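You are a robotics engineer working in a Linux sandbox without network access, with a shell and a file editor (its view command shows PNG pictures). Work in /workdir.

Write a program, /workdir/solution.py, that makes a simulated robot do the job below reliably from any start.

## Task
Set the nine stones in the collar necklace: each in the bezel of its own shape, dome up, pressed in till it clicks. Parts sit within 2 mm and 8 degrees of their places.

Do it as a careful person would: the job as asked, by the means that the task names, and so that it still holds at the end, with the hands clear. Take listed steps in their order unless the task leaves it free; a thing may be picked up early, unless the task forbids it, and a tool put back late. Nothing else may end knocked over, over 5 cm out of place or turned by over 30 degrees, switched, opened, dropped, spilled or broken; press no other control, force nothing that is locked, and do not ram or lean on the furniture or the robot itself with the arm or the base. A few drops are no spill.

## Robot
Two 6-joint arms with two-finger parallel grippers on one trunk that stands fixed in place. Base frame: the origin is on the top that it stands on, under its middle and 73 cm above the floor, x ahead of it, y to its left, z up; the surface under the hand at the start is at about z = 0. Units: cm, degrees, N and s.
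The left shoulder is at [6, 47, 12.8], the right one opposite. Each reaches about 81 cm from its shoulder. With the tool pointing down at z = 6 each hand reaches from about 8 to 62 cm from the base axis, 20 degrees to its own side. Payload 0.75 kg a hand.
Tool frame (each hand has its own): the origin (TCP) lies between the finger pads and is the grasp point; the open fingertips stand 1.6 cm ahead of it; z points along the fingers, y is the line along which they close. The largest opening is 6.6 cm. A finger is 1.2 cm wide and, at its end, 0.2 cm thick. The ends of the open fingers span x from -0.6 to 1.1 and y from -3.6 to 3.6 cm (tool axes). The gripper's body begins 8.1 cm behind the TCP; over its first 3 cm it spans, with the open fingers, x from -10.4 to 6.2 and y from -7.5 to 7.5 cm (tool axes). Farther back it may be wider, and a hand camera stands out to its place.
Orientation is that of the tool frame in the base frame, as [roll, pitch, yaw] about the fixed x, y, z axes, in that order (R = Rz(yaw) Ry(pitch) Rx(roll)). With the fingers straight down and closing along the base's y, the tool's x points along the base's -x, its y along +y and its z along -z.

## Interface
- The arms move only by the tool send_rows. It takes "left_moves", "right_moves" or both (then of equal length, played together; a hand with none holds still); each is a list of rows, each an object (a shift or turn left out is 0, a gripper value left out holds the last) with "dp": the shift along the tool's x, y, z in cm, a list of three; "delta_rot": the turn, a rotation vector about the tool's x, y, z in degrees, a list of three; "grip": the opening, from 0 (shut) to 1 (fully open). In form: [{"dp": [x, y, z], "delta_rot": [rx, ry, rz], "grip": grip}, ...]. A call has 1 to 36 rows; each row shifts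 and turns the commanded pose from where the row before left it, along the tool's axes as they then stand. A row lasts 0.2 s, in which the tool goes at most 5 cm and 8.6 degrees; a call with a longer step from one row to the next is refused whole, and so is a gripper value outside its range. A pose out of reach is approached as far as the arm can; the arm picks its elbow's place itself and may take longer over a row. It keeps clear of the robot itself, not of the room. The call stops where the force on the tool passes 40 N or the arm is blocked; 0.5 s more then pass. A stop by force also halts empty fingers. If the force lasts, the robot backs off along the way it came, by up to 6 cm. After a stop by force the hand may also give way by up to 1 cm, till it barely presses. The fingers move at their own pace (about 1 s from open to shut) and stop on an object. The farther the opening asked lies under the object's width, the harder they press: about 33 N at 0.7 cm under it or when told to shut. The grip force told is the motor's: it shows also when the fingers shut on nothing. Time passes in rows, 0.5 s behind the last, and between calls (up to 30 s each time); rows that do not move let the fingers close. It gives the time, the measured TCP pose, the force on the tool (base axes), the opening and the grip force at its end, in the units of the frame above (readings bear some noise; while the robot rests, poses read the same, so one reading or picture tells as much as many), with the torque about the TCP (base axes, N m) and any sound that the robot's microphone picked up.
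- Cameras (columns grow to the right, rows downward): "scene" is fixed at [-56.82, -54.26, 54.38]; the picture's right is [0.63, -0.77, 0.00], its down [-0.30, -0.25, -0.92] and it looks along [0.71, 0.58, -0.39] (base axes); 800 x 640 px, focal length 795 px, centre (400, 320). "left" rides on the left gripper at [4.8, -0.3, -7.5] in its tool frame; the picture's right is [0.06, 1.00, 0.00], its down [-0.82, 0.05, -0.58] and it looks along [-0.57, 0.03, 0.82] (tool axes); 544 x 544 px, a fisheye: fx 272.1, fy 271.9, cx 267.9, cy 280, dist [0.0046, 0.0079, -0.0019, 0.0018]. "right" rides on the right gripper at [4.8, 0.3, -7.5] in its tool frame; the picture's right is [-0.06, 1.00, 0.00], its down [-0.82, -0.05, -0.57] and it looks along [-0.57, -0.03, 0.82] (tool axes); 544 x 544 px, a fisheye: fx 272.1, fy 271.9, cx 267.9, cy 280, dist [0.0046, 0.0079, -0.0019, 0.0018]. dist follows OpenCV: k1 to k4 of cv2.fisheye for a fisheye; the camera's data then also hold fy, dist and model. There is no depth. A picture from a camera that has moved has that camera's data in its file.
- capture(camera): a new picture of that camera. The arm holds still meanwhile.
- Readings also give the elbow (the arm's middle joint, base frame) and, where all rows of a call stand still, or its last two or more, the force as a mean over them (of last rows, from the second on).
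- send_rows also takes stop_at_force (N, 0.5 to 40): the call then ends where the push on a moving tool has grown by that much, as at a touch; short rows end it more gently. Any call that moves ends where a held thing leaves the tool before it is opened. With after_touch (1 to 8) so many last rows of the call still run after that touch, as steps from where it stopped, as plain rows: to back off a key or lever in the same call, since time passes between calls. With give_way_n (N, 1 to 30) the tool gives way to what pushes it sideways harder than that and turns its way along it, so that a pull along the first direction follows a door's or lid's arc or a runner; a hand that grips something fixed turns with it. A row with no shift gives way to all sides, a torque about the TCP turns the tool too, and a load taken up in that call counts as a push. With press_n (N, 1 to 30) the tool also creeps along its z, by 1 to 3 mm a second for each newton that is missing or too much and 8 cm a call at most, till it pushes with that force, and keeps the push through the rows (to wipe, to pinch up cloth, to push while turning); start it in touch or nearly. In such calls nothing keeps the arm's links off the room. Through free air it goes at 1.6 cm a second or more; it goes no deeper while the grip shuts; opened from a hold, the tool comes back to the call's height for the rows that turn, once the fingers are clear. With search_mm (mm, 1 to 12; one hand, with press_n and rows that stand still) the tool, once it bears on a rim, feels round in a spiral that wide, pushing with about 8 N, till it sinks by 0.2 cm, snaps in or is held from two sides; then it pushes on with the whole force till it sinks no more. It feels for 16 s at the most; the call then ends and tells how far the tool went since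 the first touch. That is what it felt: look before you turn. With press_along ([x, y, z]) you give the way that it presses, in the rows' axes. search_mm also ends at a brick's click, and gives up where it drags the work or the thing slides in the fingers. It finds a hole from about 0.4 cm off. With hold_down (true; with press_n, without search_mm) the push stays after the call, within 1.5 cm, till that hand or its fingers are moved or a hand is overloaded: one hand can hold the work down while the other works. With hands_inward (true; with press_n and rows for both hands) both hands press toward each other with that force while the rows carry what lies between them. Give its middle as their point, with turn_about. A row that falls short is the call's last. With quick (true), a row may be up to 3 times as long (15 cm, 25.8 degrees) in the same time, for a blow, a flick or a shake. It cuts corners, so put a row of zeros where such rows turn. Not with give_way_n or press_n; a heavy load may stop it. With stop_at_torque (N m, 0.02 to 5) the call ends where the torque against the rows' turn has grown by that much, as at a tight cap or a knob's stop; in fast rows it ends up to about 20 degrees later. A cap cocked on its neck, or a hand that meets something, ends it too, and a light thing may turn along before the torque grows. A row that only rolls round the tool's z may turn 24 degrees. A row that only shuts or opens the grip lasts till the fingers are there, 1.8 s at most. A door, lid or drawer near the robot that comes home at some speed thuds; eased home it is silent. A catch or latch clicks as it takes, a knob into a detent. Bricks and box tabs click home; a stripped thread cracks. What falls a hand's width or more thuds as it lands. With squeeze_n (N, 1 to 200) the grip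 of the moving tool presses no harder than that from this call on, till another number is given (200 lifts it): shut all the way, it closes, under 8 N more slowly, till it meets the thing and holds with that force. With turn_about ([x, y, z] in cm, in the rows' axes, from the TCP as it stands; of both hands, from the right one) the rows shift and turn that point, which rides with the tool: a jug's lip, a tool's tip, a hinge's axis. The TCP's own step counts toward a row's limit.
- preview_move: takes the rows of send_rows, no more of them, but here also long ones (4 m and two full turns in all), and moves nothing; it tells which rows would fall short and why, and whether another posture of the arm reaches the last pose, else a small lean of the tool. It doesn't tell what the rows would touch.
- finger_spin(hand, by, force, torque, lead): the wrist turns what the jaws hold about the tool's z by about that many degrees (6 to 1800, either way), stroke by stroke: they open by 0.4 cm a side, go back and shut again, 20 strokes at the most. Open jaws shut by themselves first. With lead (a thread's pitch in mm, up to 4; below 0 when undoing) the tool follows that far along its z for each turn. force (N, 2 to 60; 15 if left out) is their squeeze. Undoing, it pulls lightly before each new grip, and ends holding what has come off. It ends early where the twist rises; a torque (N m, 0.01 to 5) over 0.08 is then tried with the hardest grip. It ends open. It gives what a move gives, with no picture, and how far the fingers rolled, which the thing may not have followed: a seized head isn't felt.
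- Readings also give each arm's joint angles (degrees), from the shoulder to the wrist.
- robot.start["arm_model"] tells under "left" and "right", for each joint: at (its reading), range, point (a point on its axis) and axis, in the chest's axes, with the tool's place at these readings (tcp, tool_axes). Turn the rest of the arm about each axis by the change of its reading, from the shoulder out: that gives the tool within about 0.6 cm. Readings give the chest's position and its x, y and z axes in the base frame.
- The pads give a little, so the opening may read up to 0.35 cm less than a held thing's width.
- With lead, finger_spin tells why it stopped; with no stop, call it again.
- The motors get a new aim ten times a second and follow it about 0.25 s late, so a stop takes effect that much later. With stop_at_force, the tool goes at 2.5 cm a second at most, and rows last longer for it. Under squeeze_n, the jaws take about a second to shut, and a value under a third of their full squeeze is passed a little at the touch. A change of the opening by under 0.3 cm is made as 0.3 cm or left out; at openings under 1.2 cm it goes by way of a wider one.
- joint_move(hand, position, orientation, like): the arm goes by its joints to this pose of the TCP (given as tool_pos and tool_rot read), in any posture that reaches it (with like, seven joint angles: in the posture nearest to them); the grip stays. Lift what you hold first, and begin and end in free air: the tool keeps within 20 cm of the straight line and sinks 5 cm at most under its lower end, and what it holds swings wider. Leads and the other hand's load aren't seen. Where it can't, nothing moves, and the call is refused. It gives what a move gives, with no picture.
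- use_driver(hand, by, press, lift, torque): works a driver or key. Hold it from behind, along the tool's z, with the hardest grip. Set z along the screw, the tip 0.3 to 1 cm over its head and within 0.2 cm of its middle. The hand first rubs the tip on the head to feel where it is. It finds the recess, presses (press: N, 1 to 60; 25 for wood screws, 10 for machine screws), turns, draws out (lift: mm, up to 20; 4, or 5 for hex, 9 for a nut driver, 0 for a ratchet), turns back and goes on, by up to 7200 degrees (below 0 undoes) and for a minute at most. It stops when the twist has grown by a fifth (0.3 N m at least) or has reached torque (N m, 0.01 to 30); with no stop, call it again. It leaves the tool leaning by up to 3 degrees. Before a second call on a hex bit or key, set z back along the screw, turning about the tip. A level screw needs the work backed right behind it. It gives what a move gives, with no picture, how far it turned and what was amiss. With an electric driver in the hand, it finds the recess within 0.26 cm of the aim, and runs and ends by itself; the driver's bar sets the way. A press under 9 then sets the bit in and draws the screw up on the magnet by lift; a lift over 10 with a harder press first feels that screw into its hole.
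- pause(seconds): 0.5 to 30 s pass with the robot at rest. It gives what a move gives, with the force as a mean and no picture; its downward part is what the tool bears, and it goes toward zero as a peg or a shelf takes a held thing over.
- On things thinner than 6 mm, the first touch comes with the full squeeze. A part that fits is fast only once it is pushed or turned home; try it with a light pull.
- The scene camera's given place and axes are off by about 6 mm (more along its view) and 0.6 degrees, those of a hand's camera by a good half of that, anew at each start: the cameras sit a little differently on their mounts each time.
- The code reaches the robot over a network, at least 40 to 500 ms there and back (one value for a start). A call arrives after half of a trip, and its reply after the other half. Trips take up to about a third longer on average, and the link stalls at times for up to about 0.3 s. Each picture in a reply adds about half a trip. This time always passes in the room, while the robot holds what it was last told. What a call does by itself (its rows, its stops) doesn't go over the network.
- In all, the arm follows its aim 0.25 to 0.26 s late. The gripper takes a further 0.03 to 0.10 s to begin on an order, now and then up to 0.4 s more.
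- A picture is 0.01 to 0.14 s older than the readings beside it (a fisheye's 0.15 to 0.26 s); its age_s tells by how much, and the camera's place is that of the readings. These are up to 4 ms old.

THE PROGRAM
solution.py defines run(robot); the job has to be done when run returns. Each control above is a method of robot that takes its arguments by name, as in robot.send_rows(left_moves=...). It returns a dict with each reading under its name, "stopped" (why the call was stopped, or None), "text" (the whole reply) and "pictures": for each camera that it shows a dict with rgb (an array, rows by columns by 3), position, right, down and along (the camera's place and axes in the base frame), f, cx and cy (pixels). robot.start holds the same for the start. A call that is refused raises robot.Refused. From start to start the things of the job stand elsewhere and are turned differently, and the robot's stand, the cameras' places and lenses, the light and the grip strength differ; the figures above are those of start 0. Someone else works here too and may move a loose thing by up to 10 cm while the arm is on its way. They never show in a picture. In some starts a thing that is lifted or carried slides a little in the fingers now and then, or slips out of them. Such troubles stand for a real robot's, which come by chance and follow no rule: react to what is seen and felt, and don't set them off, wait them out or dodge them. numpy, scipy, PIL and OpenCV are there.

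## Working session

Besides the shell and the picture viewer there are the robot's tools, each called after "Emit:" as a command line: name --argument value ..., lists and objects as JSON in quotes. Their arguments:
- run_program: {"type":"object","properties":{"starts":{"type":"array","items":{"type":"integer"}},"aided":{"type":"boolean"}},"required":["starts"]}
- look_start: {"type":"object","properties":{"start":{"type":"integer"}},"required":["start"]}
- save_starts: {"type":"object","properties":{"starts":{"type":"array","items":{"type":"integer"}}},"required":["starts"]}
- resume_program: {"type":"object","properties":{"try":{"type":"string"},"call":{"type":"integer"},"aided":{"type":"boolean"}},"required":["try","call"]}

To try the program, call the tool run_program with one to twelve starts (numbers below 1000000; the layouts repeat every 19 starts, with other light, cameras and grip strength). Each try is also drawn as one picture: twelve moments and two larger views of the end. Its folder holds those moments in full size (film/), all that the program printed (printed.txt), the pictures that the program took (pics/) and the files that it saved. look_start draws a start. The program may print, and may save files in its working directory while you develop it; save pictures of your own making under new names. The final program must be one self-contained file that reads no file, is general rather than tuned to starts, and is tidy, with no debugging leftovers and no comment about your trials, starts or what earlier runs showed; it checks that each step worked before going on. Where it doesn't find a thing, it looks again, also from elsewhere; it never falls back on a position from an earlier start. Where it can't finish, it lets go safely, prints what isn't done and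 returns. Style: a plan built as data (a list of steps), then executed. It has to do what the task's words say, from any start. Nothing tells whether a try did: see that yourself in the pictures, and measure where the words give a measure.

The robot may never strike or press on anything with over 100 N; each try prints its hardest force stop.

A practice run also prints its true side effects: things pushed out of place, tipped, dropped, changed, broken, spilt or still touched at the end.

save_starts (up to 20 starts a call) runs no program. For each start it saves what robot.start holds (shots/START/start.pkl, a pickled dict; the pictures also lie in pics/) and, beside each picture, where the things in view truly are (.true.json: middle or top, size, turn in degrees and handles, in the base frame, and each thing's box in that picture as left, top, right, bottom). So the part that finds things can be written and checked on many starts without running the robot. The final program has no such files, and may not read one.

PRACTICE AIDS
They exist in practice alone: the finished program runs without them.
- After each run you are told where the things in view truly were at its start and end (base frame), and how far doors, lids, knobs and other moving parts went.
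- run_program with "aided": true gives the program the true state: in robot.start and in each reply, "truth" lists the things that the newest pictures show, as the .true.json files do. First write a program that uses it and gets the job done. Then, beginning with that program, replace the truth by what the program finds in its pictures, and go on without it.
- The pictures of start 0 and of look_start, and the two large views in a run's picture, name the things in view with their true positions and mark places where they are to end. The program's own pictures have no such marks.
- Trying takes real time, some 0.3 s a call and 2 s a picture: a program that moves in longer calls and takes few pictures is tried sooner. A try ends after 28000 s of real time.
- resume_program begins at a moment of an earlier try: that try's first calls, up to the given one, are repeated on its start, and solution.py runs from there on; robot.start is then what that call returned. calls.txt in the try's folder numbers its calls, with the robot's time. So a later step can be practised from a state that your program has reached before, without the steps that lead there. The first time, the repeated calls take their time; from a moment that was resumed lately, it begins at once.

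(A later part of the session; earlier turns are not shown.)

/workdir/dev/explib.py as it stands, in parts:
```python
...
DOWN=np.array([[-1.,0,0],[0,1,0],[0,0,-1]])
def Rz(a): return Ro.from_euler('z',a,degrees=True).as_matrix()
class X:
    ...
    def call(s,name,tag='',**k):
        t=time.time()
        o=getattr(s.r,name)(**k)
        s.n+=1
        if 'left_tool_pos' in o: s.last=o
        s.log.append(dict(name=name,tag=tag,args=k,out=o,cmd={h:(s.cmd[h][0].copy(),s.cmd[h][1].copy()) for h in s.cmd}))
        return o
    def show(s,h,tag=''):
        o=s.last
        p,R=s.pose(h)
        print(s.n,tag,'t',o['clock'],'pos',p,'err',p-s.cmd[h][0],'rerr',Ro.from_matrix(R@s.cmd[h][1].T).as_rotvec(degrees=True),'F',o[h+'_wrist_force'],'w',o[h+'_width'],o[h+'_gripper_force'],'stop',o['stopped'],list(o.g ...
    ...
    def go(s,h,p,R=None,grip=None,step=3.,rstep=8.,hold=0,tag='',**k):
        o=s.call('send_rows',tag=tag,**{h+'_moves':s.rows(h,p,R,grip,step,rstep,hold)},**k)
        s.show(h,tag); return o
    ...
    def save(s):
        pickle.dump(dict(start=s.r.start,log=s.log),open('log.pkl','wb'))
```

View /workdir/v/m.png

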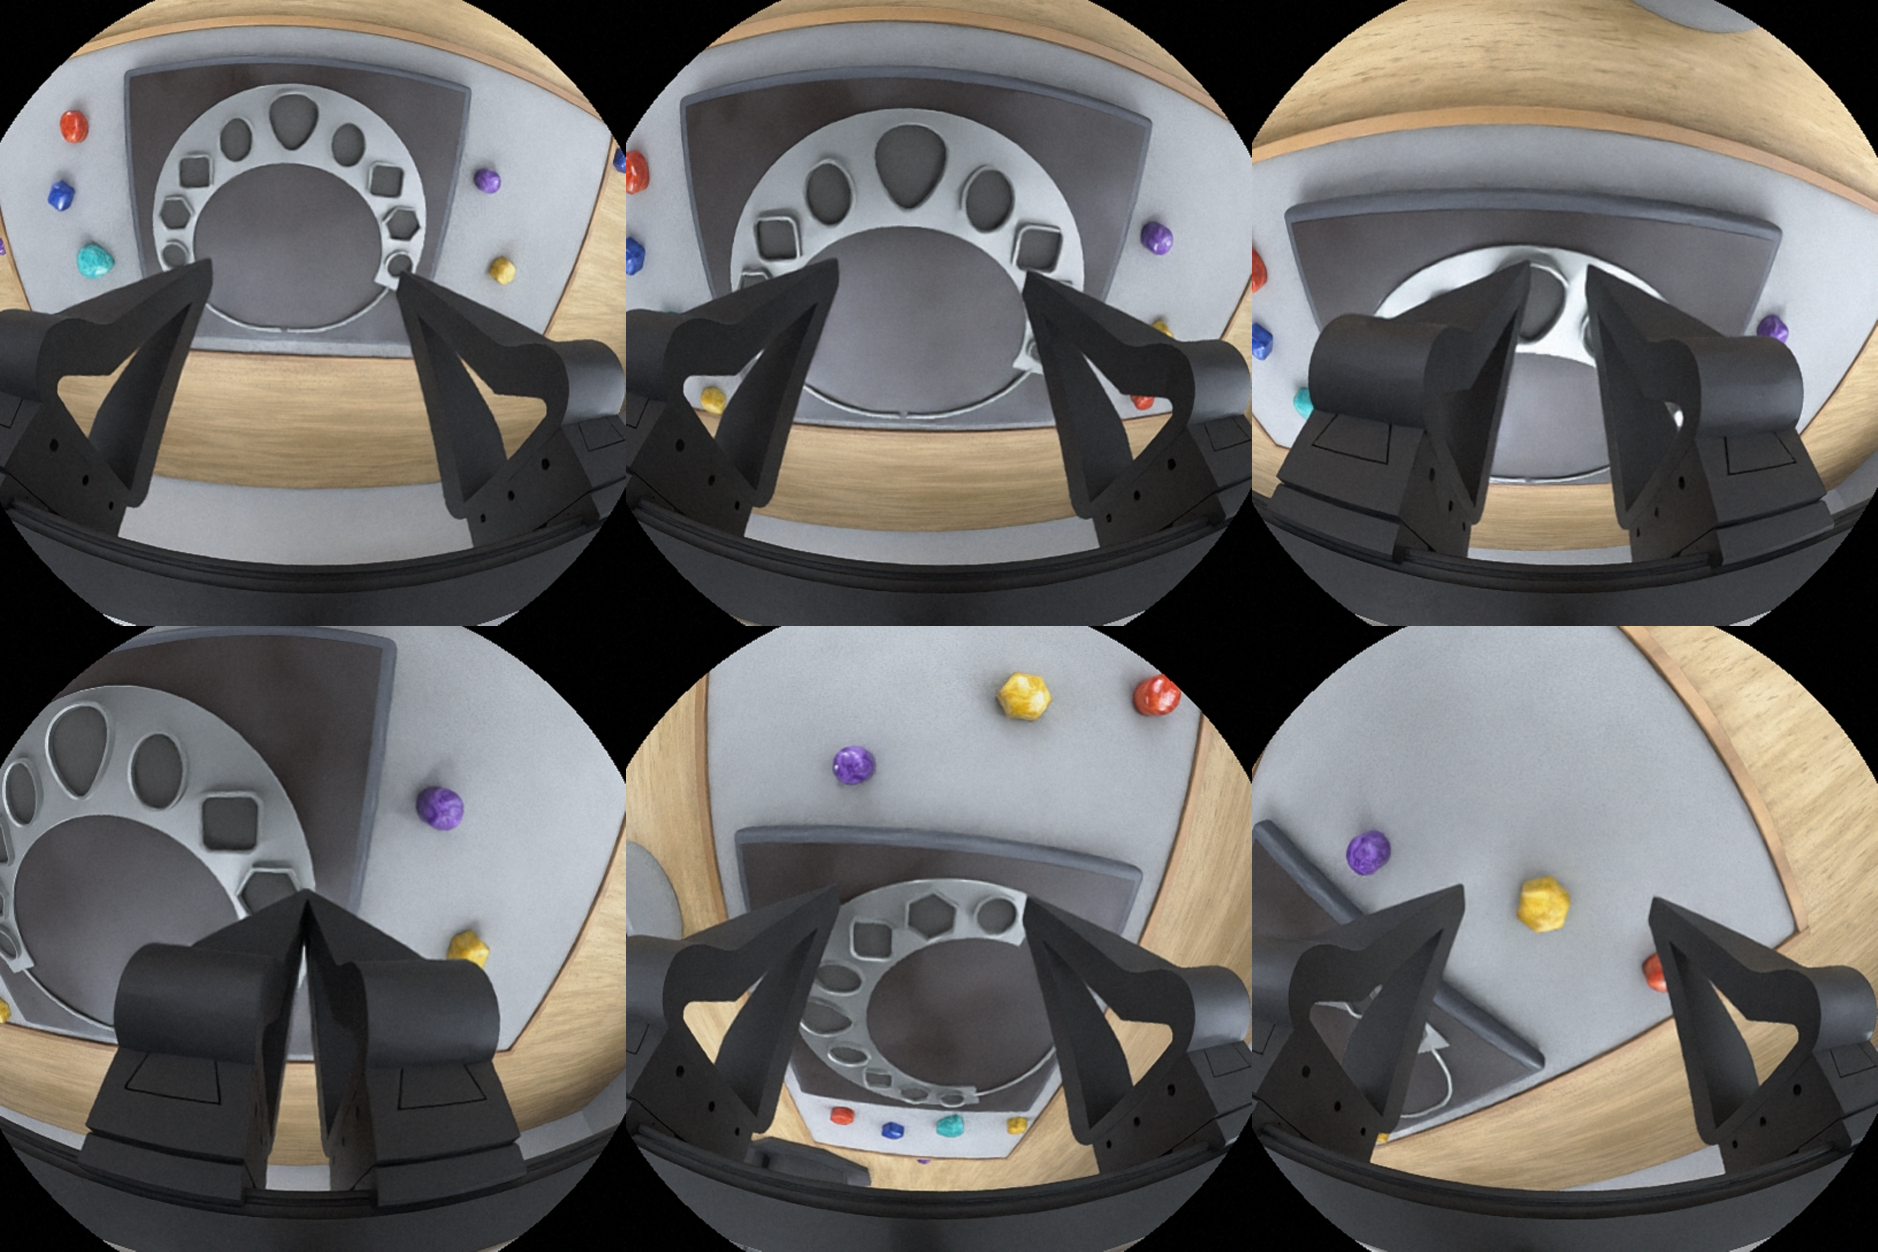

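```bash
cd /workdir; cat > dev/kin.py <<'E'
import numpy as np
from scipy.spatial.transform import Rotation as Ro
class Arm:
    IDX=[0,1,3,4,5,6]
    def __init__(s,start,h):
        m=start['arm_model'][h]
        C=np.array(start['chest axes'],float).T; c=np.array(start['chest position'],float)
        s.q0=np.array(m['at'])[s.IDX]
        s.pts=np.array(m['point'])[s.IDX]@C.T+c
        ax=np.array(m['axis'])[s.IDX]@C.T; s.ax=ax/np.linalg.norm(ax,axis=1)[:,None]
        s.tcp=C@np.array(m['tcp'])+c
        s.R0=Ro.from_matrix(C@np.array(m['tool_axes']).T).as_matrix()
    def fk(s,q):
        R=np.eye(3);t=np.zeros(3);A=[];P=[]
        for a,p,d in zip(s.ax,s.pts,np.radians(q-s.q0)):
            A.append(R@a);P.append(R@p+t)
            Q=Ro.from_rotvec(a*d).as_matrix()
            t=R@(p-Q@p)+t;R=R@Q
        p=R@s.tcp+t
        J=np.array([np.r_[np.cross(a,p-b)*np.pi/180,a] for a,b in zip(A,P)]).T
        return p,R@s.R0,J
    def ik(s,p,R,q):
        q=np.array(q,float)
        for _ in range(30):
            a,B,J=s.fk(q)
            e=np.r_[p-a,Ro.from_matrix(R@B.T).as_rotvec(degrees=True)]
            d=np.linalg.solve(J.T@J+1e-6*np.eye(6),J.T@e); 
            q+=d*min(1,20/max(1e-9,abs(d).max()))
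            if abs(d).max()<1e-5: break
        return q
E
cat > dev/an1.py <<'E'
import pickle,sys
from kin import *
np.set_printoptions(precision=2,suppress=True,linewidth=220)
L=pickle.load(open(sys.argv[1],'rb')); h=sys.argv[2]
arm=Arm(L['start'],h)
for e in [dict(out=L['start'],tag='start',cmd=None)]+L['log']:
    o=e['out']
    if h+'_tool_pos' not in o: continue
    p=np.array(o[h+'_tool_pos']);R=Ro.from_euler('xyz',o[h+'_tool_rot'],degrees=True).as_matrix()
    qr=np.array(o[h+'_joint angles'])[arm.IDX]
    q=arm.ik(p,R,qr); _,_,J=arm.fk(q)
    qc=arm.ik(*e['cmd'][h],qr) if e['cmd'] else q
    F=np.array(o.get(h+'_mean force',o[h+'_wrist_force']));T=np.array(o[h+'_ft_torque'])
    tau=(J[:3].T@F)*180/np.pi/100+J[3:].T@T
    print('%-8s'%e['tag'],'q',q,'qr-q',qr-q,'qc-q',qc-q,'tau',tau)
E
cd dev; python3 an1.py ../runs/003_start0/log.pkl left
```

```text
start    q [ 64.19  44.78  21.65   0.15 114.97  63.78] qr-q [ 0.01  0.22 -0.45 -0.05  0.23 -0.08] qc-q [0. 0. 0. 0. 0. 0.] tau [-0.59  0.04 -0.15 -0.18 -0.25 -0.01]
zero     q [ 64.23  45.06  21.39   0.15 114.95  63.71] qr-q [-0.03 -0.06  0.01  0.05  0.05 -0.01] qc-q [-0.03 -0.28  0.26  0.    0.02  0.07] tau [ 0.01 -0.79 -1.17 -0.06 -1.18  0.02]
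zero     q [ 64.24  44.97  21.58   0.15 114.85  63.72] qr-q [-0.04  0.03 -0.18  0.05  0.15 -0.02] qc-q [-0.04 -0.19  0.08  0.    0.11  0.06] tau [ 0.03 -0.85 -1.3  -0.03 -1.34 -0.02]
up2      q [ 64.21  47.68  13.96   0.2  119.23  63.73] qr-q [-0.01  0.22 -0.46 -0.    0.27 -0.03] qc-q [-0.02  0.29 -2.05 -0.05  2.3   0.06] tau [-0.23 -1.   -0.26 -0.14  0.43 -0.03]
zero     q [ 64.21  47.51  14.33   0.2  119.03  63.73] qr-q [-0.01  0.39 -0.93 -0.    0.47 -0.03] qc-q [-0.02  0.48 -2.46 -0.05  2.51  0.06] tau [ 0.1  -0.53 -0.01  0.01  0.48  0.01]
down2    q [ 64.21  42.06  31.12   0.19 108.81  63.68] qr-q [-0.01 -0.06  0.18  0.01 -0.11  0.02] qc-q [-0.01  2.72 -9.46 -0.04  6.16  0.1 ] tau [ 0.24 -1.07 -2.74  0.03 -2.87 -0.04]
x+.1     q [ 64.23  41.74  32.02   0.15 108.32  63.69] qr-q [-0.03 -0.04 -0.02  0.05  0.08  0.01] qc-q [ -0.14   3.48 -11.19   0.     7.04  -0.01] tau [ 0.57  0.02 -0.95  0.18 -1.25  0.04]
x+.1     q [ 64.22  41.77  31.93   0.14 108.37  63.68] qr-q [-0.02 -0.07  0.07  0.06  0.03  0.02] qc-q [ -0.23   3.91 -12.01   0.     7.43  -0.1 ] tau [-0.25 -0.42 -1.85 -0.11 -2.1   0.08]
x+.1     q [ 64.19  41.75  31.84   0.2  108.62  63.76] qr-q [ 0.01 -0.05  0.06  0.   -0.02 -0.06] qc-q [ -0.29   4.46 -12.95  -0.05   7.68  -0.28] tau [0.7  1.95 1.74 0.27 0.85 0.06]
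x+.1     q [ 64.17  41.77  31.75   0.19 108.68  63.74] qr-q [ 0.03 -0.07  0.15  0.01 -0.08 -0.04] qc-q [ -0.36   5.04 -14.04  -0.05   8.2   -0.35] tau [0.2  1.74 1.67 0.01 0.92 0.09]
x-.1     q [ 64.13  41.56  32.07   0.19 108.35  63.71] qr-q [-0.03  0.14 -0.17  0.01  0.15 -0.01] qc-q [ -0.23   4.65 -13.18  -0.05   7.96  -0.22] tau [ 0.39  0.1  -0.37  0.1  -0.54  0.08]
x-.1     q [ 64.13  41.68  31.93   0.19 108.37  63.7 ] qr-q [-0.03  0.02 -0.03  0.01  0.03 -0.  ] qc-q [ -0.13   4.   -12.02  -0.05   7.44  -0.12] tau [ 0.19 -1.06 -2.83  0.03 -2.9   0.04]
x-.1     q [ 64.12  41.69  31.94   0.19 108.36  63.69] qr-q [-0.02  0.01  0.06  0.01  0.04  0.01] qc-q [ -0.02   3.52 -11.11  -0.04   7.01  -0.01] tau [ 0.07 -0.61 -1.72  0.04 -1.79  0.03]
x-.1     q [ 64.1   41.66  32.3    0.24 108.16  63.68] qr-q [ 0.   -0.06  0.2  -0.04 -0.06  0.02] qc-q [  0.09   3.12 -10.64  -0.09   6.81   0.1 ] tau [ 0.3  -1.13 -2.83  0.08 -2.84 -0.04]
a        q [73.06 42.37 43.27 -0.1  93.49 72.48] qr-q [-0.06 -0.07  0.13 -0.   -0.09  0.02] qc-q [-0.01  1.62 -4.35  0.14  3.62  0.5 ] tau [-0.2  -1.27 -0.96 -0.04 -0.28 -0.1 ]
a        q [75.13 42.46 55.44 -0.16 82.47 74.68] qr-q [-0.03 -0.06  0.06  0.06  0.03  0.02] qc-q [-0.07 -0.7  -2.89  0.2   3.23  0.31] tau [-0.04 -0.65 -2.59 -0.01 -2.09 -0.09]
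a        q [80.38 41.11 62.19 -0.4  77.44 80.  ] qr-q [ 0.02 -0.01  0.01  0.   -0.04  0.1 ] qc-q [-0.12 -1.5  -1.89  0.45  2.66  0.18] tau [ 0.07 -0.37 -2.83  0.02 -2.31 -0.09]
a        q [70.39 29.43 82.38 -0.44 68.58 70.88] qr-q [ 0.01 -0.03  0.02  0.04  0.02 -0.08] qc-q [ 0.03 -1.47 -1.78  0.48  2.88 -0.55] tau [-0.05 -0.11 -2.31  0.   -1.63  0.09]
a        q [ 70.39  28.12  81.    -0.23  71.8  -19.  ] qr-q [ 0.01 -0.02 -0.    0.03  0.1   0.  ] qc-q [ 0.04 -1.34 -2.44  0.21  2.89 -0.63] tau [-0.11  1.13 -0.11  0.05 -0.58  0.07]
a        q [ 61.72  16.87 104.29  -0.02  58.79  15.86] qr-q [-0.02  0.03  0.01  0.02  0.01 -0.06] qc-q [-0.27 -1.38 -1.61  0.03  3.09  0.51] tau [ 0.24 -0.02 -2.1  -0.05 -1.35 -0.12]
a        q [ 52.59  18.67 100.64   0.19  60.41   7.62] qr-q [ 0.01  0.03 -0.04  0.01  0.09 -0.02] qc-q [-0.2  -0.52 -2.06 -0.18  2.91 -0.31] tau [0.06 0.54 2.23 0.17 1.21 0.11]
a        q [ 42.11  -0.66 107.27   0.32  73.25  -3.15] qr-q [-0.01 -0.04  0.03 -0.02  0.05  0.05] qc-q [ 0.06 -0.69 -2.48 -0.32  3.36  0.26] tau [ 0.13 -0.01 -1.83  0.11 -1.3   0.07]
```

```bash
cd /workdir; cat > dev/e2.py <<'E'
def run(robot):
    x=X(robot)
    try:
        h='left'
        p=np.array([24.,14,12]); R=Rz(-60)@DOWN
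        x.go(h,[26,10,20],R,tag='go',hold=2)
        x.go(h,p,R,tag='go',hold=2)
        for i in range(3): x.go(h,p,R,tag='zero',hold=2)
        x.call('pause',tag='pause',seconds=5); x.show(h)
        for ax,nm in ((2,'z'),(0,'x'),(1,'y')):
            e=np.eye(3)[ax]
            for sg,n in ((1,8),(-1,16),(1,8)):
                for i in range(n):
                    p=p+0.1*sg*e
                    x.go(h,p,R,tag=nm+'%+d'%sg,hold=2)
        for sg,n in ((1,5),(-1,10),(1,5)):
            for i in range(n):
                R=Rz(0.5*sg)@R
                x.go(h,p,R,tag='yaw%+d'%sg,hold=2)
        for k in range(2):
          for d in ([0,0,2],[0,0,-2],[2,0,0],[-2,0,0],[0,2,0],[0,-2,0]):
            x.go(h,p+d,R,tag='away',hold=2,step=[2,.25][k])
            x.go(h,p,R,tag='bk%d%d%d'%tuple(d),hold=2,step=[2,.25][k])
    finally:
        x.save()
E
cat dev/explib.py dev/e2.py > solution.py
```

```text
(no output)
```

Emit:
run_program --starts '[0]'

```text
start 0: the program ran to its end; ended at 218 s after 146 calls; force stops 0; side effects: none; picture: runs/004_start0/film.png
truly, at the start (base frame, cm): teardrop stone middle [26.2, -20.9, 1.6], turned -12.0 degrees; oval stone middle [31.5, 13.9, 1.6], turned 145.0 degrees; oval stone middle [15.5, -21.0, 1.6], turned -70.0 degrees; square stone middle [20.5, -23.1, 1.6], turned 143.0 degrees; square stone middle [12.4, 23.7, 0.7], turned 160.0 degrees; hexagonal stone middle [25.2, 11.7, 1.6], turned -117.0 degrees; hexagonal stone middle [32.7, -20.6, 1.6], turned 161.0 degrees; round stone middle [18.5, 8.0, 1.6], turned 160.0 degrees; round stone middle [24.3, -33.3, 0.7], turned -64.0 degrees; collar necklace middle [22.5, -5.5, 1.9], turned -90.0 degrees; grey bead board middle [22.5, -5.5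, 0.6], turned -90.0 degrees
truly, at the end (base frame, cm): teardrop stone middle [26.2, -20.9, 1.6], turned -12.0 degrees; oval stone middle [31.5, 13.9, 1.6], turned 145.0 degrees; oval stone middle [15.5, -21.0, 1.6], turned -70.0 degrees; square stone middle [20.5, -23.1, 1.6], turned 143.0 degrees; square stone middle [12.4, 23.7, 0.7], turned 160.0 degrees; hexagonal stone middle [25.2, 11.7, 1.6], turned -117.0 degrees; hexagonal stone middle [32.7, -20.6, 1.6], turned 161.0 degrees; round stone middle [18.5, 8.0, 1.6], turned 160.0 degrees; round stone middle [24.3, -33.3, 0.7], turned -64.0 degrees; collar necklace middle [22.5, -5.5, 1.9], turned -90.0 degrees; grey bead board middle [22.5, -5.5, 0.6], turned -90.0 degrees
08 11.9 ] err [ 0.2   0.08 -0.1 ] rerr [ 0.04  0.14 -0.3 ] F [3.3, -5.5, 0.2] w 6.6 0.0 stop None []
129 away t 178.0 pos [22.3  14.02 11.96] err [ 0.3   0.02 -0.04] rerr [ 0.04  0.14 -0.3 ] F [3.5, -6.9, 0.2] w 6.6 0.1 stop None []
130 bk-200 t 179.4 pos [23.74 14.21 12.23] err [-0.26  0.21  0.23] rerr [-0.31 -0.06 -0.1 ] F [-3.1, 5.0, -1.6] w 6.6 0.0 stop None []
131 away t 180.7 pos [23.88 15.75 11.97] err [-0.12 -0.25 -0.03] rerr [-0.05  0.09 -0.1 ] F [2.9, -6.4, 0.5] w 6.6 0.1 stop None []
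132 bk020 t 182.0 pos [23.94 14.25 12.18] err [-0.06  0.25  0.18] rerr [-0.31 -0.06 -0.2 ] F [-1.7, 6.1, -1.6] w 6.6 0.1 stop None []
133 away t 183.3 pos [23.94 12.3  12.26] err [-0.06  0.3   0.26] rerr [-0.22 -0.01 -0.2 ] F [-2.4, 6.1, -1.4] w 6.6 0.0 stop None []
134 bk0-20 t 184.7 pos [23.9  13.87 11.95] err [-0.1  -0.13 -0.05] rerr [ 0.04  0.14 -0.1 ] F [2.6, -6.3, 0.0] w 6.6 0.0 stop None []
135 away t 187.4 pos [23.67 14.34 13.35] err [-0.33  0.34 -0.65] rerr [ 0.64  0.49 -0.1 ] F [0.2, -0.6, -4.5] w 6.6 0.0 stop None []
136 bk002 t 190.1 pos [23.88 13.93 12.56] err [-0.12 -0.07  0.56] rerr [-0.92 -0.41 -0.1 ] F [-0.2, -0.3, 2.2] w 6.6 0.1 stop None []
137 away t 192.8 pos [23.93 13.9  10.54] err [-0.07 -0.1   0.54] rerr [-0.92 -0.41 -0.2 ] F [-0.3, -1.4, 2.6] w 6.6 0.1 stop None []
138 bk00-2 t 195.6 pos [23.69 14.34 11.45] err [-0.31  0.34 -0.55] rerr [ 0.69  0.4  -0.2 ] F [-0.6, 0.0, -3.6] w 6.6 0.1 stop None []
139 away t 198.3 pos [25.62 14.23 12.15] err [-0.38  0.23  0.15] rerr [-0.31 -0.06 -0.2 ] F [-4.4, 4.9, -1.5] w 6.6 0.0 stop None []
140 bk200 t 201.0 pos [24.19 14.05 11.84] err [ 0.19  0.05 -0.16] rerr [ 0.04  0.14 -0.2 ] F [3.5, -4.5, -0.7] w 6.6 0.0 stop None []
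141 away t 203.8 pos [22.23 13.98 11.85] err [ 0.23 -0.02 -0.15] rerr [ 0.04  0.14 -0.2 ] F [3.6, -6.7, 0.2] w 6.6 0.1 stop None []
142 bk-200 t 206.5 pos [23.7  14.24 12.17] err [-0.3   0.24  0.17] rerr [-0.31 -0.06 -0.2 ] F [-2.9, 4.0, -1.0] w 6.6 0.1 stop None []
143 away t 209.2 pos [23.79 15.8  11.93] err [-0.21 -0.2  -0.07] rerr [-0.05  0.09 -0.2 ] F [2.0, -6.9, 0.9] w 6.6 0.1 stop None []
144 bk020 t 211.9 pos [23.99 14.34 12.15] err [-0.01  0.34  0.15] rerr [-0.31 -0.06 -0.2 ] F [-2.4, 6.4, -2.0] w 6.6 0.0 stop None []
145 away t 214.7 pos [24.08 12.43 12.18] err [0.08 0.43 0.18] rerr [-0.22 -0.01 -0.2 ] F [-2.9, 6.0, -1.5] w 6.6 0.1 stop None []
146 bk0-20 t 217.4 pos [23.82 13.89 11.96] err [-0.18 -0.11 -0.04] rerr [-0.05  0.09 -0.2 ] F [1.7, -6.9, 0.7] w 6.6 0.1 stop None []
```

```bash
cd /workdir/dev; cat > an2.py <<'E'
import pickle,sys
from kin import *
np.set_printoptions(precision=2,suppress=True,linewidth=220,formatter={'float':lambda v:'%5.2f'%v})
L=pickle.load(open(sys.argv[1],'rb')); h=sys.argv[2]
arm=Arm(L['start'],h)
for e in L['log']:
    o=e['out']
    if h+'_tool_pos' not in o: continue
    p=np.array(o[h+'_tool_pos']);R=Ro.from_euler('xyz',o[h+'_tool_rot'],degrees=True).as_matrix()
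    qr=np.array(o[h+'_joint angles'])[arm.IDX]
    q=arm.ik(p,R,qr); _,_,J=arm.fk(q)
    qc=arm.ik(*e['cmd'][h],qr) if e['cmd'] else q
    F=np.array(o.get(h+'_mean force',o[h+'_wrist_force']));T=np.array(o[h+'_ft_torque'])
    tau=(J[:3].T@F)*180/np.pi/100+J[3:].T@T
    print('%-6s'%e['tag'],'q',q,'qc-q',qc-q,'tau',tau[:5])
E
python3 an2.py ../runs/004_start0/log.pkl left | awk 'NR<=42 || (NR>=50 && NR<=72 && NR%2==0) || NR>102'
```

```text
go     q [61.62 12.38 79.94  0.11 88.02  1.65] qc-q [-0.02 -0.34 -0.19 -0.11  0.24 -0.11] tau [ 0.17 -0.20 -2.29  0.10 -1.57]
go     q [61.61  6.59 102.99  0.11 70.45  1.50] qc-q [-0.23 -0.11 -0.06 -0.11  0.17 -0.19] tau [ 0.24 -0.02 -2.05  0.08 -1.28]
zero   q [61.60  6.62 102.95  0.11 70.56  1.49] qc-q [-0.21 -0.14 -0.02 -0.11  0.06 -0.18] tau [ 0.18  0.02 -1.91  0.10 -1.25]
zero   q [61.59  6.61 102.97  0.11 70.56  1.58] qc-q [-0.20 -0.12 -0.04 -0.11  0.07 -0.27] tau [ 0.22 -0.05 -1.89  0.10 -1.18]
zero   q [61.57  6.58 103.02  0.11 70.55  1.57] qc-q [-0.19 -0.09 -0.08 -0.11  0.08 -0.25] tau [ 0.14  0.03 -1.79  0.09 -1.19]
pause  q [61.54  6.44 103.14  0.11 70.56  1.53] qc-q [-0.15  0.05 -0.20 -0.11  0.06 -0.22] tau [ 0.17  0.04 -1.53  0.08 -1.02]
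z+1    q [61.53  6.36 103.24  0.11 70.44  1.52] qc-q [-0.15  0.06 -0.43 -0.11  0.37 -0.21] tau [ 0.10  0.21 -1.12  0.04 -0.85]
z+1    q [61.51  6.41 103.16  0.11 70.67  1.50] qc-q [-0.13 -0.05 -0.47 -0.11  0.31 -0.19] tau [ 0.13  0.47 -0.32  0.04 -0.55]
z+1    q [61.51  6.34 103.21  0.11 70.59  1.51] qc-q [-0.13 -0.03 -0.64 -0.11  0.58 -0.19] tau [ 0.08  0.55 -0.33  0.04 -0.55]
z+1    q [61.52  6.39 103.12  0.12 70.83  1.51] qc-q [-0.13 -0.15 -0.68 -0.11  0.52 -0.19] tau [ 0.11  0.65 -0.16  0.09 -0.52]
z+1    q [61.48  6.35 103.11  0.12 71.07  1.47] qc-q [-0.10 -0.17 -0.79 -0.12  0.46 -0.16] tau [ 0.24  0.93  0.36  0.16 -0.30]
z+1    q [61.45  6.24 103.03  0.12 71.36  1.44] qc-q [-0.07 -0.12 -0.83 -0.12  0.35 -0.13] tau [ 0.01  1.04  0.48 -0.04 -0.30]
z+1    q [61.45  6.21 103.02  0.13 71.51  1.43] qc-q [-0.06 -0.14 -0.94 -0.13  0.39 -0.12] tau [-0.01  1.27  1.04  0.01  0.01]
z+1    q [61.46  6.14 102.91  0.13 71.69  1.45] qc-q [-0.07 -0.13 -0.96 -0.13  0.39 -0.14] tau [ 0.07  1.41  1.20  0.03  0.04]
z-1    q [61.46  6.12 102.86  0.12 71.66  1.45] qc-q [-0.07 -0.05 -0.78 -0.12  0.23 -0.13] tau [ 0.11  1.04  0.35  0.03 -0.23]
z-1    q [61.46  6.09 102.83  0.12 71.52  1.45] qc-q [-0.08  0.03 -0.63 -0.12  0.20 -0.14] tau [ 0.14  0.62  0.09  0.03 -0.21]
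z-1    q [61.45  6.04 102.85  0.11 71.34  1.45] qc-q [-0.07  0.14 -0.53 -0.11  0.19 -0.13] tau [ 0.05  0.36 -0.55  0.08 -0.49]
z-1    q [61.41  6.06 102.83  0.21 70.94  1.37] qc-q [-0.02  0.18 -0.39 -0.21  0.41 -0.06] tau [ 0.14 -0.03 -1.11  0.09 -0.68]
z-1    q [61.40  6.05 102.87  0.21 70.92  1.36] qc-q [-0.02  0.25 -0.30 -0.21  0.25 -0.05] tau [ 0.07  0.03 -1.18  0.06 -0.74]
z-1    q [61.39  6.02 102.93  0.20 70.69  1.35] qc-q [-0.01  0.35 -0.24 -0.20  0.30 -0.04] tau [ 0.15 -0.35 -1.48  0.12 -0.81]
z-1    q [61.39  6.03 102.95  0.20 70.56  1.35] qc-q [-0.00  0.39 -0.14 -0.20  0.25 -0.04] tau [ 0.11 -0.52 -1.35  0.07 -0.60]
z-1    q [61.38  6.02 102.98  0.20 70.53  1.34] qc-q [ 0.00  0.46 -0.05 -0.20  0.09 -0.03] tau [ 0.15 -0.36 -0.96  0.10 -0.44]
z-1    q [61.37  6.06 102.96  0.20 70.42  1.33] qc-q [ 0.01  0.49  0.09 -0.20  0.02 -0.02] tau [ 0.18 -0.55 -1.31  0.13 -0.56]
z-1    q [61.39  6.01 103.24  0.20 70.18  1.35] qc-q [-0.00  0.60 -0.07 -0.20  0.07 -0.04] tau [ 0.03 -0.57 -1.36  0.05 -0.59]
z-1    q [61.38  5.99 103.31  0.19 69.94  1.34] qc-q [ 0.00  0.69 -0.02 -0.19  0.14 -0.03] tau [ 0.18 -0.64 -1.20  0.11 -0.41]
z-1    q [61.37  6.00 103.52  0.19 69.72  1.33] qc-q [ 0.01  0.74 -0.11 -0.19  0.18 -0.02] tau [ 0.02 -0.60 -1.13  0.09 -0.40]
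z-1    q [61.34  6.07 103.71  0.19 69.45  1.30] qc-q [ 0.04  0.74 -0.19 -0.19  0.26  0.01] tau [ 0.07 -0.67 -1.25  0.07 -0.45]
z-1    q [61.35  6.05 103.82  0.19 69.17  1.31] qc-q [ 0.04  0.82 -0.18 -0.19  0.37  0.00] tau [ 0.15 -0.72 -0.86  0.07 -0.16]
z-1    q [61.36  6.06 103.80  0.19 69.27  1.32] qc-q [ 0.02  0.87 -0.05 -0.19  0.08 -0.01] tau [ 0.18 -0.63 -0.95  0.16 -0.24]
z-1    q [61.35  6.03 104.03  0.19 68.98  1.31] qc-q [ 0.04  0.97 -0.16 -0.19  0.19  0.01] tau [-0.05 -0.95 -1.14 -0.01 -0.26]
z+1    q [61.34  6.00 104.11  0.19 68.93  1.31] qc-q [ 0.04  0.93 -0.35 -0.19  0.42  0.01] tau [ 0.18 -0.55 -0.62  0.09 -0.17]
z+1    q [61.35  6.04 104.07  0.19 69.12  1.31] qc-q [ 0.03  0.83 -0.43 -0.19  0.41  0.00] tau [ 0.19 -0.09  0.45  0.10  0.29]
z+1    q [61.29  6.05 104.08  0.20 69.30  1.25] qc-q [ 0.09  0.76 -0.56 -0.20  0.41  0.06] tau [ 0.11  0.08  0.92  0.09  0.52]
z+1    q [61.29  6.09 104.01  0.20 69.54  1.24] qc-q [ 0.10  0.66 -0.61 -0.20  0.36  0.07] tau [-0.00  0.23  0.84  0.01  0.38]
z+1    q [61.29  6.02 104.10  0.21 69.62  1.25] qc-q [ 0.09  0.66 -0.81 -0.21  0.46  0.06] tau [ 0.01  0.33  0.68 -0.03  0.25]
z+1    q [61.29  6.05 104.02  0.21 69.87  1.25] qc-q [ 0.09  0.56 -0.85 -0.21  0.39  0.07] tau [ 0.05  0.72  1.50  0.04  0.58]
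z+1    q [61.28  6.09 103.88  0.22 70.16  1.23] qc-q [ 0.11  0.46 -0.83 -0.22  0.28  0.08] tau [ 0.18  0.89  1.73  0.10  0.66]
z+1    q [61.26  6.04 103.87  0.22 70.23  1.22] qc-q [ 0.12  0.45 -0.94 -0.21  0.40  0.09] tau [ 0.03  0.73  1.33 -0.02  0.45]
x+1    q [61.29  6.05 103.69  0.21 70.29  1.25] qc-q [-0.04  0.52 -0.87 -0.21  0.36 -0.07] tau [ 0.08  0.76  1.81  0.08  0.79]
x+1    q [61.28  6.05 103.61  0.21 70.27  1.24] qc-q [-0.16  0.61 -0.91 -0.21  0.40 -0.19] tau [ 0.15  0.65  1.74  0.14  0.78]
x+1    q [61.11  6.01 103.52  0.21 70.41  0.97] qc-q [-0.12  0.73 -0.93 -0.21  0.30 -0.05] tau [ 0.14  0.69  1.98  0.12  0.95]
x+1    q [60.95  6.12 103.38  0.21 70.44  0.81] qc-q [-0.10  0.71 -0.90 -0.21  0.30 -0.02] tau [ 0.15  0.48  1.77  0.11  0.94]
x-1    q [60.43  6.45 102.67  0.21 70.41  0.29] qc-q [ 0.42  0.38 -0.20 -0.21  0.32  0.49] tau [-0.26 -0.48 -1.38 -0.16 -0.62]
x-1    q [60.69  6.43 102.91  0.21 70.30  0.55] qc-q [ 0.43  0.23 -0.21 -0.21  0.38  0.50] tau [-0.18 -0.45 -1.49 -0.14 -0.78]
x-1    q [60.84  6.42 103.09  0.21 70.34  0.70] qc-q [ 0.54  0.07 -0.15 -0.21  0.29  0.61] tau [-0.18 -0.07 -1.81 -0.12 -1.20]
x-1    q [61.32  6.39 103.43  0.21 70.22  1.28] qc-q [ 0.33 -0.07 -0.27 -0.21  0.35  0.31] tau [-0.25 -0.01 -2.11 -0.18 -1.36]
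x-1    q [61.47  6.32 103.46  0.21 70.26  1.42] qc-q [ 0.45 -0.17 -0.08 -0.21  0.26  0.43] tau [-0.09  0.10 -1.78 -0.11 -1.26]
x-1    q [61.71  6.09 103.64  0.21 70.30  1.67] qc-q [ 0.48 -0.10 -0.05 -0.21  0.16  0.45] tau [-0.15 -0.09 -1.81 -0.16 -1.10]
x-1    q [62.06  6.04 103.79  0.21 70.21  2.01] qc-q [ 0.41 -0.22  0.02 -0.21  0.20  0.38] tau [-0.17 -0.15 -1.97 -0.08 -1.19]
x+1    q [62.06  5.97 103.86  0.21 70.20  2.02] qc-q [ 0.13  0.02 -0.26 -0.21  0.26  0.10] tau [-0.02  0.20 -0.92 -0.02 -0.78]
x+1    q [62.05  5.93 103.88  0.21 70.23  2.01] qc-q [-0.13  0.22 -0.50 -0.21  0.28 -0.15] tau [ 0.27  0.34  0.02  0.22 -0.13]
x+1    q [61.92  5.94 103.84  0.21 70.26  1.78] qc-q [-0.27  0.38 -0.68 -0.21  0.31 -0.19] tau [ 0.25  0.35  0.13  0.22 -0.12]
x+1    q [61.67  5.87 103.81  0.21 70.26  1.63] qc-q [-0.29  0.61 -0.87 -0.21  0.37 -0.32] tau [ 0.18  0.63  1.23  0.17  0.46]
y+1    q [61.48  5.94 103.72  0.21 70.28  1.33] qc-q [-0.24  0.24 -0.38 -0.21  0.24 -0.17] tau [ 0.21  0.28 -0.43  0.18 -0.48]
yaw+1  q [61.46  6.62 103.06  0.00 70.46  1.68] qc-q [-0.07 -0.13 -0.13 -0.00  0.16  0.13] tau [-0.04 -0.16 -2.21 -0.07 -1.35]
yaw+1  q [61.45  6.60 103.08  0.11 70.45  1.64] qc-q [-0.07 -0.12 -0.15 -0.11  0.17  0.67] tau [-0.11 -0.05 -1.52 -0.17 -1.05]
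yaw+1  q [61.45  6.57 103.12 -0.10 70.45  2.42] qc-q [-0.07 -0.09 -0.19  0.10  0.17  0.40] tau [-0.02  0.20 -1.06 -0.02 -0.86]
yaw+1  q [61.45  6.56 103.13  0.01 70.46  2.87] qc-q [-0.06 -0.07 -0.19 -0.01  0.16  0.44] tau [-0.07 -0.10 -0.87 -0.13 -0.49]
yaw+1  q [61.43  6.57 103.11  0.11 70.46  3.33] qc-q [-0.05 -0.08 -0.18 -0.11  0.16  0.49] tau [-0.02 -0.10 -1.51 -0.13 -0.91]
yaw-1  q [61.44  6.55 103.13 -0.10 70.47  3.31] qc-q [-0.06 -0.07 -0.20  0.10  0.16  0.01] tau [ 0.06 -0.13 -1.58  0.04 -1.00]
yaw-1  q [61.39  6.54 103.15  0.11 70.45  2.78] qc-q [-0.00 -0.05 -0.22 -0.11  0.17  0.03] tau [ 0.07  0.30 -0.51  0.05 -0.55]
yaw-1  q [61.40  6.53 103.15  0.22 70.46  2.36] qc-q [-0.02 -0.04 -0.21 -0.22  0.16 -0.05] tau [ 0.18  0.42 -0.42  0.08 -0.55]
yaw-1  q [61.45  6.51 103.17  0.01 70.47  2.37] qc-q [-0.06 -0.02 -0.23 -0.00  0.16 -0.56] tau [-0.13  0.46 -0.02  0.07 -0.31]
yaw-1  q [61.45  6.51 103.15  0.11 70.48  1.54] qc-q [-0.06 -0.02 -0.22 -0.11  0.14 -0.23] tau [ 0.07  0.55 -0.06  0.08 -0.36]
yaw-1  q [61.46  6.51 103.13 -0.10 70.61  1.52] qc-q [-0.07 -0.02 -0.20  0.10  0.01 -0.71] tau [ 0.01  0.50 -0.11  0.16 -0.40]
yaw-1  q [61.41  6.52 103.09  0.11 70.63  0.61] qc-q [-0.03 -0.03 -0.16 -0.11 -0.01 -0.29] tau [ 0.16  0.39  0.37  0.10  0.10]
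yaw-1  q [61.42  6.45 103.14  0.21 70.55 -0.32] qc-q [-0.03  0.04 -0.21 -0.21  0.07  0.14] tau [ 0.13  0.39  0.31  0.06  0.05]
yaw-1  q [61.43  6.43 103.11 -0.00 70.60 -0.34] qc-q [-0.05  0.06 -0.18  0.00  0.02 -0.35] tau [ 0.12  0.37  0.46  0.16  0.11]
yaw-1  q [61.44  6.44 103.07  0.10 70.63 -1.36] qc-q [-0.06  0.04 -0.14 -0.10 -0.01  0.17] tau [ 0.29  0.22 -0.49  0.11 -0.39]
yaw+1  q [61.46  6.44 103.08 -0.11 70.62 -0.97] qc-q [-0.08  0.05 -0.15  0.11 -0.00  0.29] tau [-0.07  0.22 -0.36 -0.06 -0.36]
yaw+1  q [61.46  6.42 103.08 -0.00 70.64 -0.91] qc-q [-0.07  0.07 -0.15  0.00 -0.02  0.73] tau [-0.00  0.05 -0.51 -0.11 -0.32]
yaw+1  q [61.44  6.44 103.06  0.10 70.65 -0.46] qc-q [-0.06  0.05 -0.13 -0.10 -0.02  0.78] tau [ 0.21  0.21 -0.67 -0.07 -0.51]
yaw+1  q [61.45  6.43 103.04 -0.11 70.67  0.41] qc-q [-0.06  0.05 -0.11  0.11 -0.04  0.40] tau [-0.21  0.14 -0.44 -0.08 -0.38]
yaw+1  q [61.42  6.41 103.11  0.11 70.42  0.81] qc-q [-0.04  0.07 -0.18 -0.10  0.21  0.50] tau [ 0.17  0.05 -0.81 -0.05 -0.49]
away   q [61.42  5.59 101.57  0.12 73.68  1.11] qc-q [-0.03 -0.23 -1.15 -0.12  0.59  0.20] tau [ 0.02  1.19  0.86 -0.11 -0.10]
bk002  q [61.40  5.67 103.07  0.19 70.30  1.07] qc-q [-0.02  0.82 -0.13 -0.19  0.32  0.25] tau [ 0.03 -0.85 -0.96 -0.13 -0.18]
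away   q [61.36  7.15 105.10  0.20 66.89  1.01] qc-q [ 0.03  0.70  0.10 -0.20  0.10  0.31] tau [ 0.14 -0.86 -0.99  0.14 -0.22]
bk00-2 q [61.43  6.74 103.82  0.12 70.28  1.11] qc-q [-0.04 -0.25 -0.89 -0.12  0.34  0.20] tau [ 0.09  1.37  1.07  0.06 -0.01]
away   q [58.87  7.43 101.33  0.11 70.99 -1.34] qc-q [-0.09  0.83 -0.77 -0.11  0.25  0.05] tau [ 0.11  0.42  2.06  0.14  1.13]
bk200  q [61.00  6.66 102.91  0.11 70.57  0.60] qc-q [ 0.38 -0.17  0.02 -0.11  0.05  0.71] tau [-0.13 -0.09 -2.06 -0.07 -1.29]
away   q [63.64  5.15 104.77  0.11 70.21  3.23] qc-q [ 0.49 -0.28  0.29 -0.11 -0.10  0.83] tau [-0.20 -0.14 -2.10 -0.11 -1.29]
bk-200 q [61.53  5.61 103.62  0.10 70.50  1.33] qc-q [-0.15  0.88 -0.69 -0.10  0.12 -0.01] tau [ 0.22  0.56  2.05  0.17  1.08]
away   q [60.16  3.71 106.62  0.11 69.71 -0.05] qc-q [-0.31 -0.30  0.32 -0.11 -0.02 -0.17] tau [ 0.19  0.00 -1.80  0.13 -1.15]
bk020  q [61.23  5.75 103.54  0.10 70.45  0.93] qc-q [ 0.15  0.74 -0.61 -0.10  0.18  0.39] tau [-0.15  0.61  2.17 -0.14  1.09]
away   q [62.61  8.82 99.27  0.10 71.75  2.31] qc-q [ 0.17  0.80 -0.58 -0.10 -0.02  0.40] tau [-0.05  0.45  2.10 -0.04  1.18]
bk0-20 q [61.56  6.70 102.76  0.11 70.69  1.35] qc-q [-0.17 -0.21  0.18 -0.11 -0.07 -0.04] tau [ 0.17 -0.01 -1.95  0.17 -1.22]
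away   q [61.52  5.38 101.68  0.13 73.78  1.31] qc-q [-0.13 -0.02 -1.27 -0.12  0.49  0.00] tau [ 0.01  1.16  0.96  0.10 -0.04]
bk002  q [61.56  5.54 103.06  0.08 70.44  1.36] qc-q [-0.17  0.95 -0.13 -0.08  0.18 -0.04] tau [ 0.08 -0.93 -0.96  0.12 -0.11]
away   q [61.51  6.95 105.31  0.09 66.79  1.20] qc-q [-0.13  0.90 -0.11 -0.08  0.21  0.11] tau [ 0.20 -0.84 -0.93  0.14 -0.14]
bk00-2 q [61.54  6.54 103.98  0.02 70.32  1.26] qc-q [-0.16 -0.06 -1.05 -0.02  0.30  0.05] tau [ 0.11  1.36  0.97  0.08 -0.11]
away   q [59.03  7.28 101.57  0.11 70.89 -1.28] qc-q [-0.25  0.97 -1.01 -0.11  0.34 -0.02] tau [ 0.36  0.50  2.15  0.19  1.13]
bk200  q [61.04  6.73 102.93  0.11 70.48  0.73] qc-q [ 0.34 -0.25  0.00 -0.11  0.14  0.58] tau [-0.17 -0.02 -1.85 -0.14 -1.23]
away   q [63.76  5.23 104.89  0.12 70.01  3.45] qc-q [ 0.37 -0.36  0.17 -0.11  0.10  0.60] tau [-0.13 -0.11 -2.11 -0.08 -1.32]
bk-200 q [61.56  5.57 103.80  0.10 70.37  1.26] qc-q [-0.18  0.92 -0.87 -0.10  0.25  0.06] tau [ 0.13  0.50  2.19  0.17  1.18]
away   q [60.25  3.58 106.87  0.11 69.60 -0.06] qc-q [-0.39 -0.17  0.07 -0.11  0.10 -0.16] tau [ 0.37 -0.05 -2.02  0.22 -1.27]
bk020  q [61.10  5.67 103.71  0.10 70.36  0.79] qc-q [ 0.29  0.81 -0.77 -0.10  0.26  0.52] tau [-0.33  0.54  2.20 -0.19  1.12]
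away   q [62.34  8.77 99.49  0.10 71.58  2.04] qc-q [ 0.44  0.85 -0.80 -0.10  0.16  0.67] tau [-0.37  0.46  2.19 -0.22  1.24]
bk0-20 q [61.65  6.53 102.96  0.11 70.55  1.35] qc-q [-0.27 -0.04 -0.02 -0.11  0.07 -0.03] tau [ 0.14 -0.05 -2.11  0.12 -1.34]
```

```bash
cd /workdir/dev; cat > vis.py <<'E'
import numpy as np, cv2, pickle, json
from scipy.spatial.transform import Rotation as Ro
from scipy import ndimage as ndi, optimize as opt
np.set_printoptions(precision=3,suppress=True,linewidth=220)
def campose(p):
    R=Ro.from_matrix(np.array([p['right'],p['down'],p['along']]).T).as_matrix()
    return R,np.array(p['position'],float)
def proj(p,Xc):
    if p.get('model')=='fisheye':
        r=np.hypot(Xc[...,0],Xc[...,1]); th=np.arctan2(r,Xc[...,2]); k=p['dist']; t2=th*th
        d=th*(1+t2*(k[0]+t2*(k[1]+t2*(k[2]+t2*k[3]))))/np.maximum(r,1e-9)
        return np.stack([p['f']*d*Xc[...,0]+p['cx'],p['fy']*d*Xc[...,1]+p['cy']],-1)
    return np.stack([p['f']*Xc[...,0]/Xc[...,2]+p['cx'],p['f']*Xc[...,1]/Xc[...,2]+p['cy']],-1)
def rays(p,uv):
    uv=np.asarray(uv,float)
    x=(uv[...,0]-p['cx'])/p['f']; y=(uv[...,1]-p['cy'])/p.get('fy',p['f'])
    if p.get('model')=='fisheye':
        d=np.hypot(x,y); th=d.copy(); k=p['dist']
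        for _ in range(6):
            t2=th*th; th=d/(1+t2*(k[0]+t2*(k[1]+t2*(k[2]+t2*k[3]))))
        s=np.sin(th)/np.maximum(d,1e-9)
        return np.stack([x*s,y*s,np.cos(th)],-1)
    v=np.stack([x,y,np.ones_like(x)],-1); return v/np.linalg.norm(v,axis=-1,keepdims=True)
def rect(p,R,t,c,half,z,res):
    g=np.arange(-half,half,res)
    X=np.stack(list(np.meshgrid(c[0]+g,c[1]+g,indexing='ij'))+[np.full((len(g),len(g)),z)],-1)
    uv=proj(p,(X-t)@R).astype(np.float32)
    return cv2.remap(p['rgb'],uv[...,0],uv[...,1],cv2.INTER_CUBIC)
def save(n,im): cv2.imwrite('/workdir/v/'+n+'.png',im[...,::-1] if im.ndim==3 else im)
def pics(run,cam=None):
    L=pickle.load(open(run+'/log.pkl','rb'));out=[];last=L['start']
    for e in L['log']:
        if 'left_tool_pos' in e['out']: last=e['out']
        if e['name']=='capture' and (cam is None or e['args']['camera']==cam):
            out.append(dict(e['out']['pictures'][e['args']['camera']],cam=e['args']['camera'],read=last,tag=e['tag'],truth=e['out'].get('truth')))
    return L['start'],out
E
python3 - <<'E'
from vis import *
st,P=pics('../runs/003_start0','left')
a=rect(P[0],*campose(P[0]),(22.5,-5.5),13,2.6,0.03)
b=rect(P[3],*campose(P[3]),(22.5,-5.5),13,2.6,0.03)
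save('m',np.hstack([a,b]))
c=cv2.resize(P[3]['rgb'][40:300,0:340],None,fx=5,fy=5,interpolation=cv2.INTER_CUBIC); save('z',c)
E
```

```text
(no output)
```

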